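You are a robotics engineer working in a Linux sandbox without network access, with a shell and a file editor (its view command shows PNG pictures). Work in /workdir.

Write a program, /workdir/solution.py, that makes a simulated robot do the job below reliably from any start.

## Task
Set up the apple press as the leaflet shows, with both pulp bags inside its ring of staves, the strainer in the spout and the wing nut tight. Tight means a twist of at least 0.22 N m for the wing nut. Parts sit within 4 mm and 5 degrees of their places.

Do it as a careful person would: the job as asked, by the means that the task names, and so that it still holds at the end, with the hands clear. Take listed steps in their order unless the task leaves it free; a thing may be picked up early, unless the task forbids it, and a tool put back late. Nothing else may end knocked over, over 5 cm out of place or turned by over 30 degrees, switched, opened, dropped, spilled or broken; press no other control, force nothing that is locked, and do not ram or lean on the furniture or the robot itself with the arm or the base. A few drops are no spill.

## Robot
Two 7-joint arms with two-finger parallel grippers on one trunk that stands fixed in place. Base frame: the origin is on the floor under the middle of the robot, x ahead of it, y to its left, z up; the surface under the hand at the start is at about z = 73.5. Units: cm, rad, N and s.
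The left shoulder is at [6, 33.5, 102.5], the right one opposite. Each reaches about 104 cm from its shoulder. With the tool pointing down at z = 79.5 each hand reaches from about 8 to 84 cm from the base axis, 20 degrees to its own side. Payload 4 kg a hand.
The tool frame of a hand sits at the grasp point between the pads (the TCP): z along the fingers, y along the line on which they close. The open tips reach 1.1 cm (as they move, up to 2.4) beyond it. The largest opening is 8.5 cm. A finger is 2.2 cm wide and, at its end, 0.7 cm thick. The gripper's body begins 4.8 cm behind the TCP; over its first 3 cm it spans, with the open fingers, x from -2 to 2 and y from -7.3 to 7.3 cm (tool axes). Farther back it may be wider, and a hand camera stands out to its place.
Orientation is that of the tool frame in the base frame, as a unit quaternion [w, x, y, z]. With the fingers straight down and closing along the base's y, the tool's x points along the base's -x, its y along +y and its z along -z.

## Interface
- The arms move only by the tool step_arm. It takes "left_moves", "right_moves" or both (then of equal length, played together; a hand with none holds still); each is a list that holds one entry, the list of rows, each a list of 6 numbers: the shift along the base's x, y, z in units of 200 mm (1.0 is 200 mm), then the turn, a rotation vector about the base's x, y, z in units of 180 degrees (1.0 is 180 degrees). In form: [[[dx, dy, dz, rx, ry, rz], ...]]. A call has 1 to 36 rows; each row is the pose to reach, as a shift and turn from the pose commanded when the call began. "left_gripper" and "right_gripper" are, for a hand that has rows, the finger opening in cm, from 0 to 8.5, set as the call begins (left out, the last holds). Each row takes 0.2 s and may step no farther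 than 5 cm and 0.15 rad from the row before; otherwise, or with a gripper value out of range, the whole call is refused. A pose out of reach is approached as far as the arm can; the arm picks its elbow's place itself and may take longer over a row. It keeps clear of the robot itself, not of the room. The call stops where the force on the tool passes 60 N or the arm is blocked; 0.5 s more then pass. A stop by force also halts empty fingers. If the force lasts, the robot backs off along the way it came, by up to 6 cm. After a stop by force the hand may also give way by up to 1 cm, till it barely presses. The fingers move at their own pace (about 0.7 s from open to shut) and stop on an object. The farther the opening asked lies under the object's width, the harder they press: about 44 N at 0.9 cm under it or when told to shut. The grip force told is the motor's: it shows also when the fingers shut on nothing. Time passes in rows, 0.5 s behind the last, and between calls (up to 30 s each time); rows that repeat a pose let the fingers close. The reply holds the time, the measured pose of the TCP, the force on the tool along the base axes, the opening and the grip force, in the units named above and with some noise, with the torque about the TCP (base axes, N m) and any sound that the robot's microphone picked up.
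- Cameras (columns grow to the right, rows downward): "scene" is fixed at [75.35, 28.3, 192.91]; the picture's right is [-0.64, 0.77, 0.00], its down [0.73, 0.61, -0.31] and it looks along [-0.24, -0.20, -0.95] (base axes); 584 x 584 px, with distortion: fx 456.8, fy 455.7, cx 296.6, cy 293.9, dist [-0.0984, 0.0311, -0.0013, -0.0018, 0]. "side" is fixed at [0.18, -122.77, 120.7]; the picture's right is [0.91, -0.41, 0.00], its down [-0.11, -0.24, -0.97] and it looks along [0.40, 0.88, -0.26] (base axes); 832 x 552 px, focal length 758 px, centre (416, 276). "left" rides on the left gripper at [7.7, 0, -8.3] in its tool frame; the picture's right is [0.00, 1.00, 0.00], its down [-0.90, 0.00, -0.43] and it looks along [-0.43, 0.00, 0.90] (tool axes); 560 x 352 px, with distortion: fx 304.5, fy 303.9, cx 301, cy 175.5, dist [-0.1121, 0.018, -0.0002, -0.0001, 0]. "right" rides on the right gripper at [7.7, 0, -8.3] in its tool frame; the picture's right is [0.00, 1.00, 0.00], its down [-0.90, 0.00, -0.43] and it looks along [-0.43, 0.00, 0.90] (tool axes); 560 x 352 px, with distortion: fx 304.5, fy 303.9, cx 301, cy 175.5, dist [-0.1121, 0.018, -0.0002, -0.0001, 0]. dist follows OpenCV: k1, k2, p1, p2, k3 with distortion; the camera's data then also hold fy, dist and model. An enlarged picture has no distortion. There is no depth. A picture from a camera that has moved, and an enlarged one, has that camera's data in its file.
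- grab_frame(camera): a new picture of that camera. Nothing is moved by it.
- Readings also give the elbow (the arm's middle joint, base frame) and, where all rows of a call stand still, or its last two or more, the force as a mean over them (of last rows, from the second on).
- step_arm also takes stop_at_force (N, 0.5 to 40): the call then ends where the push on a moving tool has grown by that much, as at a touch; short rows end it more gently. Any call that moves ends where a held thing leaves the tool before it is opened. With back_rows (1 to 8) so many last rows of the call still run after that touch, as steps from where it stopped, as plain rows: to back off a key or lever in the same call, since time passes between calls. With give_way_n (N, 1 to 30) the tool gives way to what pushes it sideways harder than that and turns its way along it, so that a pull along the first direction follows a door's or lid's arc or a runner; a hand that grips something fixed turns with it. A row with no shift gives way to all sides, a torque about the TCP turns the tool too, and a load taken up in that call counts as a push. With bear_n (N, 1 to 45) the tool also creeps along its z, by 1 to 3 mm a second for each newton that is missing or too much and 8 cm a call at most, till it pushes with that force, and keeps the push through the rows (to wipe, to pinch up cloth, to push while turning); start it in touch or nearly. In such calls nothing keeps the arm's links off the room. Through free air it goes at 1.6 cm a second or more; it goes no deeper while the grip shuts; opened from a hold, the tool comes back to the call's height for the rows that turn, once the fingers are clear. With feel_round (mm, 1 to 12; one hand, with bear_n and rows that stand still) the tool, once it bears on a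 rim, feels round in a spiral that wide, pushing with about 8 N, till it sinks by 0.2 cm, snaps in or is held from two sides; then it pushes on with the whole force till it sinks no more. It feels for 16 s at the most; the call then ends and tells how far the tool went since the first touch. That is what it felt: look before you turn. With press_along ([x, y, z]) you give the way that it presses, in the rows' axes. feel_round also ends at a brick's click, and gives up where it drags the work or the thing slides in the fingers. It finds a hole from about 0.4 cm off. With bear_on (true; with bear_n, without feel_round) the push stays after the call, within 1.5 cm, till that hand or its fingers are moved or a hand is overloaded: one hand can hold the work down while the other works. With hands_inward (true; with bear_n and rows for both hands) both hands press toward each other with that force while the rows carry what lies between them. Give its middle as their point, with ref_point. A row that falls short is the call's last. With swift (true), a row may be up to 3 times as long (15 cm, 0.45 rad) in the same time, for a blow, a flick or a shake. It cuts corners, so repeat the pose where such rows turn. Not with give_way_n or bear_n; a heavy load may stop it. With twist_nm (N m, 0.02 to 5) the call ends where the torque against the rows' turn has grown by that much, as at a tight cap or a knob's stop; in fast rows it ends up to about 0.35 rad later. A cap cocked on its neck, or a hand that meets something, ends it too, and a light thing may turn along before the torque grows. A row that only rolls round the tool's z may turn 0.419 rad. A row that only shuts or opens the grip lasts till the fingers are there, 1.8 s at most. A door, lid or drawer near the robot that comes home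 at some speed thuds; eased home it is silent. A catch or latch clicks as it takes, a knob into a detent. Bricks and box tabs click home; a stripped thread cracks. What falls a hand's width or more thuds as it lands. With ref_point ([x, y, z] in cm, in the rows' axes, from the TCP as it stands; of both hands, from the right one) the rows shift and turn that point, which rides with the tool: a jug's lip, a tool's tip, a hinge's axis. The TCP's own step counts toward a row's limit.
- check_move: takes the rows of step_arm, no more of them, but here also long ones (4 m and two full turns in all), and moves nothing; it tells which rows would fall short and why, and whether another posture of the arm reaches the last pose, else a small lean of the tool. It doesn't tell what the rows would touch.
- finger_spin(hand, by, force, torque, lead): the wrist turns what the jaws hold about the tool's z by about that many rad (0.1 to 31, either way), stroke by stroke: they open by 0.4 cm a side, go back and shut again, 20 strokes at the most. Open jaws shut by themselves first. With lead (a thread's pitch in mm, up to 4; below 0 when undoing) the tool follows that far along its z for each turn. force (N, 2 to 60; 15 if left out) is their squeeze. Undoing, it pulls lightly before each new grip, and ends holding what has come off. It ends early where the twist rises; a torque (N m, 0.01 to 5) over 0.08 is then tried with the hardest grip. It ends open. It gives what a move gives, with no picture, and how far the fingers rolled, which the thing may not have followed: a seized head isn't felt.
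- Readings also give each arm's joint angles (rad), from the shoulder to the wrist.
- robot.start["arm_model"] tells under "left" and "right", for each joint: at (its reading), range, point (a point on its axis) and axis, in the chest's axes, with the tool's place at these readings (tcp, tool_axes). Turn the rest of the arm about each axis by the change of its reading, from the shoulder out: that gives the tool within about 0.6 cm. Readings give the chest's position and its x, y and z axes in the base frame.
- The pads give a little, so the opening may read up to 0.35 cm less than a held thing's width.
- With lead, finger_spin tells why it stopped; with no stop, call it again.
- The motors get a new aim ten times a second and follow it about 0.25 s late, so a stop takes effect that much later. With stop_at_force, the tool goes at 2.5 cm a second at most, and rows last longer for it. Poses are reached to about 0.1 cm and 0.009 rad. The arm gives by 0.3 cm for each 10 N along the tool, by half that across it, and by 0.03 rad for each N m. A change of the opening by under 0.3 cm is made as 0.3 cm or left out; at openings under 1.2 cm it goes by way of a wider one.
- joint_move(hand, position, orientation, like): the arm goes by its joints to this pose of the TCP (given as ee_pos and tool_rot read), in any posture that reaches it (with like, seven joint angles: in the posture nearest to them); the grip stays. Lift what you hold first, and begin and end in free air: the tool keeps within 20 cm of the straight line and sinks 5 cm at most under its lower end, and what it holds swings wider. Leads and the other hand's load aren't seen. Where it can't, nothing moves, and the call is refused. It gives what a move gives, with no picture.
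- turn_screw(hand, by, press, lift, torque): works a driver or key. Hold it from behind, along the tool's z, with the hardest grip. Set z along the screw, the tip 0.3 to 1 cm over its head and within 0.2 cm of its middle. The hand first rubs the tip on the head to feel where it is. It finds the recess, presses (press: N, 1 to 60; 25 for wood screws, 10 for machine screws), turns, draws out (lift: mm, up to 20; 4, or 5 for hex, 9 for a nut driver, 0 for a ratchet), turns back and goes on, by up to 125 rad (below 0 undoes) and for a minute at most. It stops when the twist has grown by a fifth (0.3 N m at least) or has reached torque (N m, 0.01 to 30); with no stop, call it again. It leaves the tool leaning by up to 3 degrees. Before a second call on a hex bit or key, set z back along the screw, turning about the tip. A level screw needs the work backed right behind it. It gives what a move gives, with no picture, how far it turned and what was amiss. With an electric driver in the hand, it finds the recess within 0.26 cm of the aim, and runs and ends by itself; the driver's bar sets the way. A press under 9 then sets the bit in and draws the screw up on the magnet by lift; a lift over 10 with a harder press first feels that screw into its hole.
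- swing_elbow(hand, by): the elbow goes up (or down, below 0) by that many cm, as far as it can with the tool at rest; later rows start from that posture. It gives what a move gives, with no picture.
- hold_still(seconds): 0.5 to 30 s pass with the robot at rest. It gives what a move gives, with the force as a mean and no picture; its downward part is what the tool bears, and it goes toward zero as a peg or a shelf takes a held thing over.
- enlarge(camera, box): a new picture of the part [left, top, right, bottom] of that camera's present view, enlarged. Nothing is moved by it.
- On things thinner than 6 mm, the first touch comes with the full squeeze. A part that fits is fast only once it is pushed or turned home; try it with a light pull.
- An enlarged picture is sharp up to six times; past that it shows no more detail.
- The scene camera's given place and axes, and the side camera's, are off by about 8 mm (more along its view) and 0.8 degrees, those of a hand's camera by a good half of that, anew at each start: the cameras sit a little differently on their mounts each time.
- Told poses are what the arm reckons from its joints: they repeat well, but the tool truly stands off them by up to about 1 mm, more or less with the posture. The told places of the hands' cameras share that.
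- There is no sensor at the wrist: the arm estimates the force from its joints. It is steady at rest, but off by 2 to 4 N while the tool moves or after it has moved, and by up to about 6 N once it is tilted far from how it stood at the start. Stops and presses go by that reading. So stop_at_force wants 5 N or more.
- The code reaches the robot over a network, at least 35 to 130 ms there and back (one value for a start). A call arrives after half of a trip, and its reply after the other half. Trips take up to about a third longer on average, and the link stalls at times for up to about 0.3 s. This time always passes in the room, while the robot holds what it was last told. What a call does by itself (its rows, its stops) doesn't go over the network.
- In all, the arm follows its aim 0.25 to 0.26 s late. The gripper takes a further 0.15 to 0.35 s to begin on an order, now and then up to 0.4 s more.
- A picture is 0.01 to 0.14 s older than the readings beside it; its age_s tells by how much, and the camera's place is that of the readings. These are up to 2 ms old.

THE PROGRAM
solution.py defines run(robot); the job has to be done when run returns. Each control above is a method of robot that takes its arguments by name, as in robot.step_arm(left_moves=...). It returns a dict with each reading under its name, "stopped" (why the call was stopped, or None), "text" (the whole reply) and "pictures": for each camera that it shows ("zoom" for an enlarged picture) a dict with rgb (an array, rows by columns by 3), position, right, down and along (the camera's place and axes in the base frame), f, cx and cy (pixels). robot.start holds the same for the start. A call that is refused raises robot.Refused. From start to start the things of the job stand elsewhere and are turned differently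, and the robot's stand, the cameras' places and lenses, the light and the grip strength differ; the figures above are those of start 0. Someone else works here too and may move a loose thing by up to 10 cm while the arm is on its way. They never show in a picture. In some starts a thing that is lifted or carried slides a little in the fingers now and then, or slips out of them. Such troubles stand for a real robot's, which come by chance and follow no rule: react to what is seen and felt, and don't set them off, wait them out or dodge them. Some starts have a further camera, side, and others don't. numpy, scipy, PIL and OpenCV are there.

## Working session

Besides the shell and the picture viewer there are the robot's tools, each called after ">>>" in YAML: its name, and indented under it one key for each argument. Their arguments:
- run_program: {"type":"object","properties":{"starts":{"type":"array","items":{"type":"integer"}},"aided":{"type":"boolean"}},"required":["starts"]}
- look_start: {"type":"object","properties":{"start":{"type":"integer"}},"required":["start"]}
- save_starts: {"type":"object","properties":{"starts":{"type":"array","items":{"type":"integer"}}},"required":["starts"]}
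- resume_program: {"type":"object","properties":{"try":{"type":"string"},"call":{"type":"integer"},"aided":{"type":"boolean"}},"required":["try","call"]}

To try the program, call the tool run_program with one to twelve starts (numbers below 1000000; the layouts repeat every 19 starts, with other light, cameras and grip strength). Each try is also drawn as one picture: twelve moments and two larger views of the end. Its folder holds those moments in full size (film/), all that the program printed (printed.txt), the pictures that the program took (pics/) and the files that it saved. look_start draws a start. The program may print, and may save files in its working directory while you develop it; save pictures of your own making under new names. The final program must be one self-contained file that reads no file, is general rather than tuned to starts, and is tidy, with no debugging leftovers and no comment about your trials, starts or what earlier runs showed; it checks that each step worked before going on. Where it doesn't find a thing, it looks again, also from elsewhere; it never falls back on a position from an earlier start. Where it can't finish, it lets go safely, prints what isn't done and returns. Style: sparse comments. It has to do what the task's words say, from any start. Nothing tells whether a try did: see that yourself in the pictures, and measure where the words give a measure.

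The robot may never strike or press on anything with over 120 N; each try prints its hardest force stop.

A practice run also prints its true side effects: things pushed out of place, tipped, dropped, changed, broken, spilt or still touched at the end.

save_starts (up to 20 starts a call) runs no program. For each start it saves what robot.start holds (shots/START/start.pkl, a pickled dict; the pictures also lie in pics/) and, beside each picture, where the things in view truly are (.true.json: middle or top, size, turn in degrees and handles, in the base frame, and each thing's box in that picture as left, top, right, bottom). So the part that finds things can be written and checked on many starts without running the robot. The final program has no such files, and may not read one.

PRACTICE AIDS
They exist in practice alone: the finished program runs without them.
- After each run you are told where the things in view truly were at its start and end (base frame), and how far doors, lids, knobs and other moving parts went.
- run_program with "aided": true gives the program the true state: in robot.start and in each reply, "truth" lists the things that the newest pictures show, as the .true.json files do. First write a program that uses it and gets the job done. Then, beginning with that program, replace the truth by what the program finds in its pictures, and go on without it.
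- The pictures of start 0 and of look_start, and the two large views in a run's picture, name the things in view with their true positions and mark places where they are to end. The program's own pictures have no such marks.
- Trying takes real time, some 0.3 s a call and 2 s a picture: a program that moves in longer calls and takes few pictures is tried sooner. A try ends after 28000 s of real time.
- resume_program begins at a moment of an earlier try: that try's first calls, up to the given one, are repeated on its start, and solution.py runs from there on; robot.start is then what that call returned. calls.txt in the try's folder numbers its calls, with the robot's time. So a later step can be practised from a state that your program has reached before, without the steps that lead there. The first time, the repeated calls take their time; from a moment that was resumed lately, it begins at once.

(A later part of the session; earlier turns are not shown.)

```bash
cd /workdir && ls -la . src w runs && cat src/00_head.py
```

```text
.:
total 44
drwxr-xr-x  8 agent agent 4096 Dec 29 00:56 .
drwxr-xr-x 22 root  root  4096 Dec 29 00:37 ..
drwxr-xr-x  2 agent agent 4096 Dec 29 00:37 pics
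drwxr-xr-x 18 agent agent 4096 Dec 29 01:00 runs
drwxr-xr-x 21 agent agent 4096 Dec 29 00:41 shots
-rw-r--r--  1 agent agent 7649 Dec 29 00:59 solution.py
drwxr-xr-x  2 agent agent 4096 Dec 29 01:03 src
drwxr-xr-x  3 agent agent 4096 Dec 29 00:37 start0
drwxr-xr-x  2 agent agent 4096 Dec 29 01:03 w

runs:
total 72
drwxr-xr-x 18 agent agent 4096 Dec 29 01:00 .
drwxr-xr-x  8 agent agent 4096 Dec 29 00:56 ..
drwxr-xr-x  4 agent agent 4096 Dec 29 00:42 002_start0
drwxr-xr-x  4 agent agent 4096 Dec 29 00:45 003_start0
drwxr-xr-x  4 agent agent 4096 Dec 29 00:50 004_start0
drwxr-xr-x  4 agent agent 4096 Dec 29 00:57 005_start0
drwxr-xr-x  4 agent agent 4096 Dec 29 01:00 006_start19
drwxr-xr-x  4 agent agent 4096 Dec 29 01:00 006_start20
drwxr-xr-x  4 agent agent 4096 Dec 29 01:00 006_start21
drwxr-xr-x  4 agent agent 4096 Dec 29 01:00 006_start22
drwxr-xr-x  4 agent agent 4096 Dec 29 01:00 006_start24
drwxr-xr-x  4 agent agent 4096 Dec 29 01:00 006_start25
drwxr-xr-x  4 agent agent 4096 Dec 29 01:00 006_start26
drwxr-xr-x  4 agent agent 4096 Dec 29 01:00 006_start28
drwxr-xr-x  4 agent agent 4096 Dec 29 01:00 006_start30
drwxr-xr-x  4 agent agent 4096 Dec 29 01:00 006_start32
drwxr-xr-x  4 agent agent 4096 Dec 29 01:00 006_start34
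drwxr-xr-x  4 agent agent 4096 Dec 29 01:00 006_start35

src:
total 40
drwxr-xr-x 2 agent agent  4096 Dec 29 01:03 .
drwxr-xr-x 8 agent agent  4096 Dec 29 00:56 ..
-rw-r--r-- 1 agent agent  2055 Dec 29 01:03 00_head.py
-rw-r--r-- 1 agent agent  4800 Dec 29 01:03 10_arm.py
-rw-r--r-- 1 agent agent  7702 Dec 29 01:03 20_parts.py
-rw-r--r-- 1 agent agent 10343 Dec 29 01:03 30_vision.py

w:
total 15980
drwxr-xr-x 2 agent agent    4096 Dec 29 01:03 .
drwxr-xr-x 8 agent agent    4096 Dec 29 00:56 ..
-rw-r--r-- 1 agent agent 3564399 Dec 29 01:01 a.png
-rw-r--r-- 1 agent agent 2877653 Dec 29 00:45 b.png
-rw-r--r-- 1 agent agent    1538 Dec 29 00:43 base0.py
-rw-r--r-- 1 agent agent    2611 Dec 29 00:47 base1.py
-rw-r--r-- 1 agent agent     525 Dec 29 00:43 bp.py
-rw-r--r-- 1 agent agent    1198 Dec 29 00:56 dbg.py
-rw-r--r-- 1 agent agent     572 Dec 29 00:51 g1.py
-rw-r--r-- 1 agent agent    1888 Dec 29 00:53 g2.py
-rw-r--r-- 1 agent agent    1624 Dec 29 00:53 g3.py
-rw-r--r-- 1 agent agent     788 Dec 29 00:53 g4.py
-rw-r--r-- 1 agent agent    2501 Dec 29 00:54 g5.py
-rw-r--r-- 1 agent agent     844 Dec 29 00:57 g6.py
-rw-r--r-- 1 agent agent     737 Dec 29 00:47 k.py
-rw-r--r-- 1 agent agent    1122 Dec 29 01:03 lib.py
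-rw-r--r-- 1 agent agent 3297442 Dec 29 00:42 m0.png
-rw-r--r-- 1 agent agent 3359132 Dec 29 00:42 m1.png
-rw-r--r-- 1 agent agent 3167492 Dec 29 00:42 m2.png
-rw-r--r-- 1 agent agent     467 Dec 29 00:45 mm.py
-rw-r--r-- 1 agent agent    1188 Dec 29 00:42 mont.py
-rw-r--r-- 1 agent agent     436 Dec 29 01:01 s1.py
-rw-r--r-- 1 agent agent     606 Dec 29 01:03 s2.py
-rw-r--r-- 1 agent agent    4238 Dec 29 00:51 vis0.py
"""Sets up the apple press: strainer, bags, staves, hoop, plate, block, washer, wing nut."""
import itertools

import cv2
import numpy as np
from scipy.spatial.transform import Rotation

PI = np.pi
rad = np.radians
inv = np.linalg.inv
UP = np.array([0.0, 0.0, 1.0])
TABLE = 73.5


class Trouble(Exception):
    """A step did not work out; the job may try it again."""


# ---------------------------------------------------------------- geometry (cm, rad; poses are 4 x 4)

def rot_z(a):
    c, s = np.cos(a), np.sin(a)
    return np.array([[c, -s, 0], [s, c, 0], [0, 0, 1.0]])


def rot_y(a):
    c, s = np.cos(a), np.sin(a)
    return np.array([[c, 0, s], [0, 1.0, 0], [-s, 0, c]])


def rot_v(v):
    return cv2.Rodrigues(np.array(v, float))[0]


def log_r(R):
    return Rotation.from_matrix(R).as_rotvec()


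def wrap(a, period=2 * PI):
    return (a + period / 2) % period - period / 2


def norm(v):
    return float(np.linalg.norm(v))


def pose(p=(0, 0, 0), R=np.eye(3)):
    T = np.eye(4)
    T[:3, :3], T[:3, 3] = R, p
    return T


def flat(x=0.0, y=0.0, z=0.0, yaw=0.0):
    return pose((x, y, z), rot_z(yaw))


def pos(T):
    return T[:3, 3]


def yaw_of(T):
    return np.arctan2(T[1, 0], T[0, 0])


def apply(T, points):
    return np.asarray(points, float) @ T[:3, :3].T + T[:3, 3]


def shifted(T, shift):
    return pose(pos(T) + shift, T[:3, :3])


def raised(T, height):
    return shifted(T, height * UP)


def turned(T, turn, point):
    """T turned by a rotation vector about a point."""
    R = rot_v(turn)
    return pose(point + R @ (pos(T) - point), R @ T[:3, :3])


def difference(A, B):
    """Shift and rotation vector that lead from A to B."""
    return pos(B) - pos(A), log_r(B[:3, :3] @ A[:3, :3].T)


def blend(A, B, t):
    shift, turn = difference(A, B)
    return pose(pos(A) + t * shift, rot_v(t * turn) @ A[:3, :3])


def hand_rot(yaw, pitch=0.0):
    """Fingers down, camera behind the heading yaw; pitch swings the fingers under the camera."""
    return rot_z(yaw) @ rot_y(pitch) @ np.diag([-1.0, 1.0, -1.0])
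```

```bash
cd /workdir && cat src/10_arm.py src/20_parts.py
```

```text
# ---------------------------------------------------------------- arms

CAMERA_PITCH = np.arcsin(0.43)
MOUNT = pose((7.7, 0.0, -8.3), rot_y(-CAMERA_PITCH) @ rot_z(PI / 2))


def reach(gap):
    """How far the finger tips stand beyond the TCP at this opening."""
    return 2.42 - 5.7 * (1 - np.sqrt(1 - ((gap / 2 - 0.6) / 5.7) ** 2))


class Arm:
    def __init__(self, robot, side):
        self.robot, self.side = robot, side
        self.mirror = np.diag([1.0, 1.0 if side == "left" else -1.0, 1.0])
        model = robot.start["arm_model"][side]
        points = np.array(model["point"])
        self.shoulder = points[1] + robot.start["chest position"]
        self.upper, self.fore = norm(points[3] - points[1]), norm(points[5] - points[3])
        self.hand = norm(points[5] - model["tcp"])
        self.low, self.high = np.array(model["range"]).T
        self.cam_error = np.zeros(6)
        self.read(robot.start)

    def read(self, reply):
        s = self.side
        w, x, y, z = reply[s + "_tool_rot"]
        self.R = Rotation.from_quat([x, y, z, w]).as_matrix()
        self.p = np.array(reply[s + "_ee_pos"], float)
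        self.q = np.array(reply[s + "_joint angles"], float)
        self.force = np.array(reply[s + "_force"], float)
        self.torque = np.array(reply[s + "_torque"], float)
        self.gap = reply[s + "_finger_gap"]
        self.stopped, self.text = reply["stopped"], reply["text"]

    def forward(self, q):
        """Elbow, TCP and tool axes at these joint angles."""
        R = rot_z(-q[0]) @ rot_y(q[1])
        elbow = self.upper * R[:, 2]
        R = R @ rot_z(q[2]) @ rot_y(q[3])
        wrist = elbow + self.fore * R[:, 2]
        R = R @ rot_z(q[4]) @ rot_y(q[5]) @ rot_z(q[6] + PI)
        M = self.mirror
        return self.shoulder + M @ elbow, self.shoulder + M @ (wrist + self.hand * R[:, 2]), M @ R @ M

    def solve(self, p, R, swivels=(0.3, 0.0, 0.6, -0.3, 0.9)):
        """Joint angles with the elbow up and a cost that grows near the limits, or (None, inf)."""
        M = self.mirror
        w = M @ (p - self.hand * R[:, 2] - self.shoulder)
        d, a, b = norm(w), self.upper, self.fore
        if not 26.0 < d < a + b - 0.35:
            return None, np.inf
        u = w / d
        up = UP - u[2] * u
        up /= norm(up)
        along = (a * a - b * b + d * d) / (2 * d)
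        best = None, np.inf
        for swivel in swivels:
            e = along * u + np.sqrt(a * a - along ** 2) * (np.cos(swivel) * up + np.sin(swivel) * np.cross(up, u))
            q1, q2 = -np.arctan2(e[1], e[0]), np.arccos(e[2] / a)
            F = rot_z(-q1) @ rot_y(q2)
            f = F.T @ (w - e) / b
            q3, q4 = np.arctan2(f[1], f[0]), np.arccos(np.clip(f[2], -1, 1))
            W = (F @ rot_z(q3) @ rot_y(q4)).T @ M @ R @ M
            q5, q6 = np.arctan2(W[1, 2], W[0, 2]), np.arccos(np.clip(W[2, 2], -1, 1))
            q = np.array([q1, q2, q3, q4, q5, q6, wrap(np.arctan2(W[2, 1], -W[2, 0]) - PI)])
            room = np.minimum(q - self.low, self.high - q)
            if room.min() < 0.06:
                continue
            tight = np.maximum(0, 1 - np.r_[room, q2, q6, q4 - 0.15] / 0.4)
            cost = 2 * (tight ** 2).sum() + 0.5 * (swivel - 0.3) ** 2 + 0.3 * max(0, abs(q5) - 1.2) ** 2
            if cost < best[1]:
                best = q, cost
            if cost < 0.05:
                break
        return best

    def joint_to(self, p, R, q):
        x, y, z, w = Rotation.from_matrix(R).as_quat()
        self.read(self.robot.joint_move(hand=self.side, position=[float(v) for v in p],
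                                        orientation=[float(v) for v in (w, x, y, z)], like=[float(v) for v in q]))

    def play(self, poses, grip=None, **options):
        """One call through these TCP poses."""
        rows = [[float(v) for v in np.r_[(p - self.p) / 20, log_r(R @ self.R.T) / PI]] for p, R in poses]
        options[self.side + "_moves"] = [rows]
        if grip is not None:
            options[self.side + "_gripper"] = float(np.clip(grip, 0, 8.5))
        self.read(self.robot.step_arm(**options))

    def line(self, p, R=None, step=3.0, hold=1, **options):
        R = self.R if R is None else R
        shift, turn = p - self.p, log_r(R @ self.R.T)
        n = int(np.clip(np.ceil(max(norm(shift) / step, norm(turn) / 0.12)), 1, 36 - hold))
        parts = [k / n for k in range(1, n + 1)] + [1] * hold
        self.play([(self.p + t * shift, rot_v(t * turn) @ self.R) for t in parts], **options)

    def settle(self, p, R, tolerance=0.025):
        for _ in range(4):
            if norm(p - self.p) < tolerance and norm(log_r(R @ self.R.T)) < 0.004:
                return
            self.line(p, R)

    def jaws(self, opening):
        self.play([(self.p, self.R)] * 2, grip=opening)


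# ---------------------------------------------------------------- shapes of the parts

def disc(r, n=48):
    a = np.arange(n) * 2 * PI / n
    return r * np.c_[np.cos(a), np.sin(a)]


def oblong(hx, hy, x=0.0, y=0.0):
    return np.array([[-hx, -hy], [hx, -hy], [hx, hy], [-hx, hy]]) + [x, y]


def stack(*layers):
    """Corners of a convex solid from (outline, height) layers."""
    return np.vstack([np.c_[xy, np.full(len(xy), z)] for xy, z in layers])


def prism(xy, z0, z1):
    return stack((xy, z0), (xy, z1))


def drum(r, z0, z1, bevel):
    return stack((disc(r - bevel), z0), (disc(r), z0 + bevel), (disc(r), z1 - bevel), (disc(r - bevel), z1))


def along(points, spacing, closed=True, measure=None):
    """Evenly spaced points on a polyline, with its direction there."""
    points = np.asarray(points, float)
    measure = points if measure is None else measure
    if closed:
        points, measure = np.vstack([points, points[:1]]), np.vstack([measure, measure[:1]])
    s = np.r_[0, np.cumsum(np.linalg.norm(np.diff(measure, axis=0), axis=1))]
    n = int(np.clip(s[-1] / spacing, 2, 400))
    at = (np.arange(n) + 0.5) * s[-1] / n
    i = np.searchsorted(s, at) - 1
    d = points[i + 1] - points[i]
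    return points[i] + d * ((at - s[i]) / (s[i + 1] - s[i]))[:, None], d / np.linalg.norm(d, axis=1)[:, None]


def crease(xy, z, spacing, shade=0, closed=True):
    """An edge seen from above: point, direction and shade (1: brighter on its left, -1: darker)."""
    P, D = along(np.c_[xy, np.full(len(xy), z)], spacing, closed)
    return np.c_[P, D, np.full(len(P), shade)]


def border(xy, z0, z1, spacing, closed=True):
    """An upright wall round the left of a polyline: point, outward normal, foot and top."""
    P, D = along(xy, spacing, closed)
    return np.c_[P, D[:, 1], -D[:, 0], np.tile([z0, z1], (len(P), 1))]


def turn_creases(E, a):
    return np.c_[E[:, :3] @ rot_z(a).T, E[:, 3:6] @ rot_z(a).T, E[:, 6]]


def box(hx, hy, z0, z1, x=0.0, y=0.0):
    return [0, x, y, hx, hy, z0, z1]


def ring(r0, r1, z0, z1):
    return [1, 0, 0, r0 or -r1, r1, z0, z1]


class Shape:
    """solids and creases give edges to fit, borders a rough template, bulk the room taken."""

    def __init__(self, name, solids=(), creases=(), borders=(), bulk=(), colour="warm", period=2 * PI,
                 core=((0, 0),), roundish=False):
        self.name, self.solids, self.colour, self.period = name, list(solids), colour, period
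        self.creases = np.vstack(creases) if creases else np.zeros((0, 7))
        self.borders = np.vstack(borders) if borders else None
        self.bulk = np.array(bulk, float)
        self.core, self.roundish = np.array(core, float), roundish
        self.height = self.bulk[:, 6].max()
        self.radius = max(np.hypot(abs(x) + a, abs(y) + b) if not kind else b for kind, x, y, a, b, _, _ in bulk)
        self.cloud = np.vstack([skin(b) for b in self.bulk])


def skin(block, spacing=1.0):
    kind, x, y, a, b, z0, z1 = block
    xy = disc(b, max(8, int(6 * b / spacing))) if kind else oblong(a, b, x, y)
    if not kind:
        xy = np.vstack([xy, along(xy, spacing)[0]])
    return stack(*[(xy, z) for z in np.linspace(z0, z1, int((z1 - z0) / (1.5 * spacing)) + 2)])


FLOOR, SOCKET_TOP, SPINDLE_TOP, RING_R, SLOT_X = 5.0, 7.2, 19.7, 6.0, 12.0
SOCKET_ANGLES = rad(15 + 30 * np.arange(12))


def pan_creases():
    socket = np.vstack([crease(oblong(0.886, 1.385, RING_R), SOCKET_TOP, 0.55, 1),
                        crease(oblong(0.722, 1.221, RING_R), SOCKET_TOP, 0.55, -1)])
    out = [turn_creases(socket, a) for a in SOCKET_ANGLES]
    out += [crease(disc(10.6, 180)[6:-5], 6.88, 0.6, 0, False), crease(disc(10.09, 180)[6:-5], 6.88, 0.6, -1, False)]
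    for s in (1, -1):
        out.append(crease([(10.7, 1.73 * s), (13.4, 1.73 * s)], 6.84, 0.25, 0, False))
        out += [crease([(x, 0.93 * s), (x, 1.33 * s)], 6.88, 0.1, -shade * s, False)
                for x, shade in ((11.5, 1), (11.7, -1), (12.3, 1), (12.5, -1))]
    return out


def bag_outline(r, x):
    a = np.linspace(-1, 1, 25) * np.arccos(x / r)
    return r * np.c_[np.cos(a), np.sin(a)]


WING = np.array([(1.2, 0.4), (3.8, 1.25), (3.97, 1.5), (3.97, 2.7), (3.65, 3.2), (3.3, 3.35), (2.45, 3.33),
                 (2.15, 3.18), (1.2, 2.05)])
NUT_SOLIDS = [drum(1.3, 0, 2.0, 0.12)] + [np.array([(s * x, y, z) for x, z in WING for y in (-0.3, 0.3)]) for s in (1, -1)]
NUT_ON_SIDE = pose((0, -1.5, 1.3), rot_v((-PI / 2, 0, 0)))
RACK_HOLES = [(x, y) for x in (-5.4, 0, 5.4) for y in (-2.6, 2.6)]
LEAFLET_LEAN = 0.58

PAN = Shape("pan", creases=pan_creases(), colour="red", roundish=True, core=disc(9.8, 5),
            borders=[border(disc(10.5)[2:-1], 4.8, 6.9, 2.2, False),
                     border([(11.2, -1.73), (13.6, -1.73), (13.6, 1.73), (11.2, 1.73)], 4.8, 6.9, 0.8, False)],
            bulk=[ring(0, 10.6, 0, SOCKET_TOP), box(1.8, 1.8, 4.5, 6.9, SLOT_X), ring(0, 0.6, 0, SPINDLE_TOP),
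                  ring(0, 13.0, 0, 2.5)])
RACK = Shape("rack", [prism(oblong(7.7, 4.9), 0, 2.8)], borders=[border(oblong(7.7, 4.9), 0, 2.8, 1.2)],
             bulk=[box(7.7, 4.9, 0, 2.8)], period=PI, core=disc(3, 5))
STAVE = Shape("stave", [stack((oblong(0.85, 0.35), 0), (oblong(1.1, 0.6), 0.3), (oblong(1.1, 0.6), 10.7),
                              (oblong(0.85, 0.35), 11))], bulk=[box(1.1, 0.6, 0, 11)], period=PI)
TRAY = Shape("tray", [prism(oblong(5.0, 2.2), 0, 1.6)], borders=[border(oblong(5.0, 2.2), 0, 1.6, 0.8)],
             bulk=[box(5.0, 2.2, 0, 1.6)], period=PI, core=[(0, 1.2), (0, -1.2)])
STRAINER = Shape("strainer", [prism(oblong(1.3, 0.15), 0, 3.8)], bulk=[box(1.3, 0.15, 0, 3.8)], period=PI)
WASHER = Shape("washer", [drum(1.6, 0, 0.4, 0.03)], [crease(disc(0.74), 0.4, 0.15)], bulk=[ring(0, 1.6, 0, 0.4)], period=0)
BAG = Shape("bag", [stack((bag_outline(4.5, 1.0), 0), (bag_outline(4.8, 0.85), 0.8), (bag_outline(4.8, 0.85), 5.2),
                          (bag_outline(4.5, 1.0), 6))], borders=[border(bag_outline(4.75, 0.85), 0.5, 5.5, 0.7)],
            bulk=[box(1.0, 4.7, 0, 6, 1.8), box(2.05, 2.8, 0, 6, 2.85)], core=[(2.8, 0), (2, 2), (2, -2)])
HOOP = Shape("hoop", [prism(oblong(0.75, 0.7, s * 7.9), 0.1, 1.9) for s in (1, -1)],
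             [crease(disc(7.09, 120), 1.9, 0.4), crease(disc(5.9, 120), 1.9, 0.4)],
             [border(disc(7.15), 0, 1.9, 2.0), border(disc(5.9)[::-1], 1.9, 0.3, 2.0)]
             + [border(s * np.array([(7.7, -0.7), (8.65, -0.7), (8.65, 0.7), (7.7, 0.7)]), 0, 1.9, 0.55, False) for s in (1, -1)],
             [ring(5.9, 7.2, 0, 1.9), box(0.8, 0.7, 0, 1.9, 7.9), box(0.8, 0.7, 0, 1.9, -7.9)],
             colour="dark", period=PI, core=(), roundish=True)
PLATE = Shape("plate", [drum(4.9, 0, 1.4, 0.2), drum(1.6, 1.3, 3.4, 0.05)], [crease(disc(0.655), 3.4, 0.12, -1)],
              [border(disc(4.9), 0, 1.3, 1.0)], [ring(0, 4.9, 0, 1.4), ring(0, 1.6, 0, 3.4)], period=0, core=disc(3, 5))
BLOCK = Shape("block", [drum(2.4, 0, 3.6, 0.2)], borders=[border(disc(2.4), 0.1, 3.5, 0.6)],
              bulk=[ring(0, 2.4, 0, 3.6)], period=0, core=disc(1.6, 5))
NUT = Shape("wing nut", NUT_SOLIDS, borders=[border(oblong(3.9, 0.35), 1.2, 3.2, 0.6)],
            bulk=[ring(0, 1.3, 0, 2), box(4.0, 0.35, 0.4, 3.35)], colour="red", period=PI, core=[(2.5, 0), (-2.5, 0)])
LYING_NUT = Shape("wing nut", [apply(NUT_ON_SIDE, s) for s in NUT_SOLIDS], colour="red",
                  borders=[border(np.vstack([[(1.3, 0)], WING, WING[::-1] * [-1, 1], [(-1.3, 0)]]) - [0, 1.5], 1.1, 1.6, 0.55)],
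                  bulk=[box(4.0, 1.7, 0, 2.6, 0, 0.15)], core=[(0, -0.5), (2.8, 0.6), (-2.8, 0.6)])
JUG = Shape("jug", borders=[border(disc(6.5), 0, 15, 1.5)], bulk=[ring(0, 9, 0, 28)], period=0, core=disc(4, 5))
```

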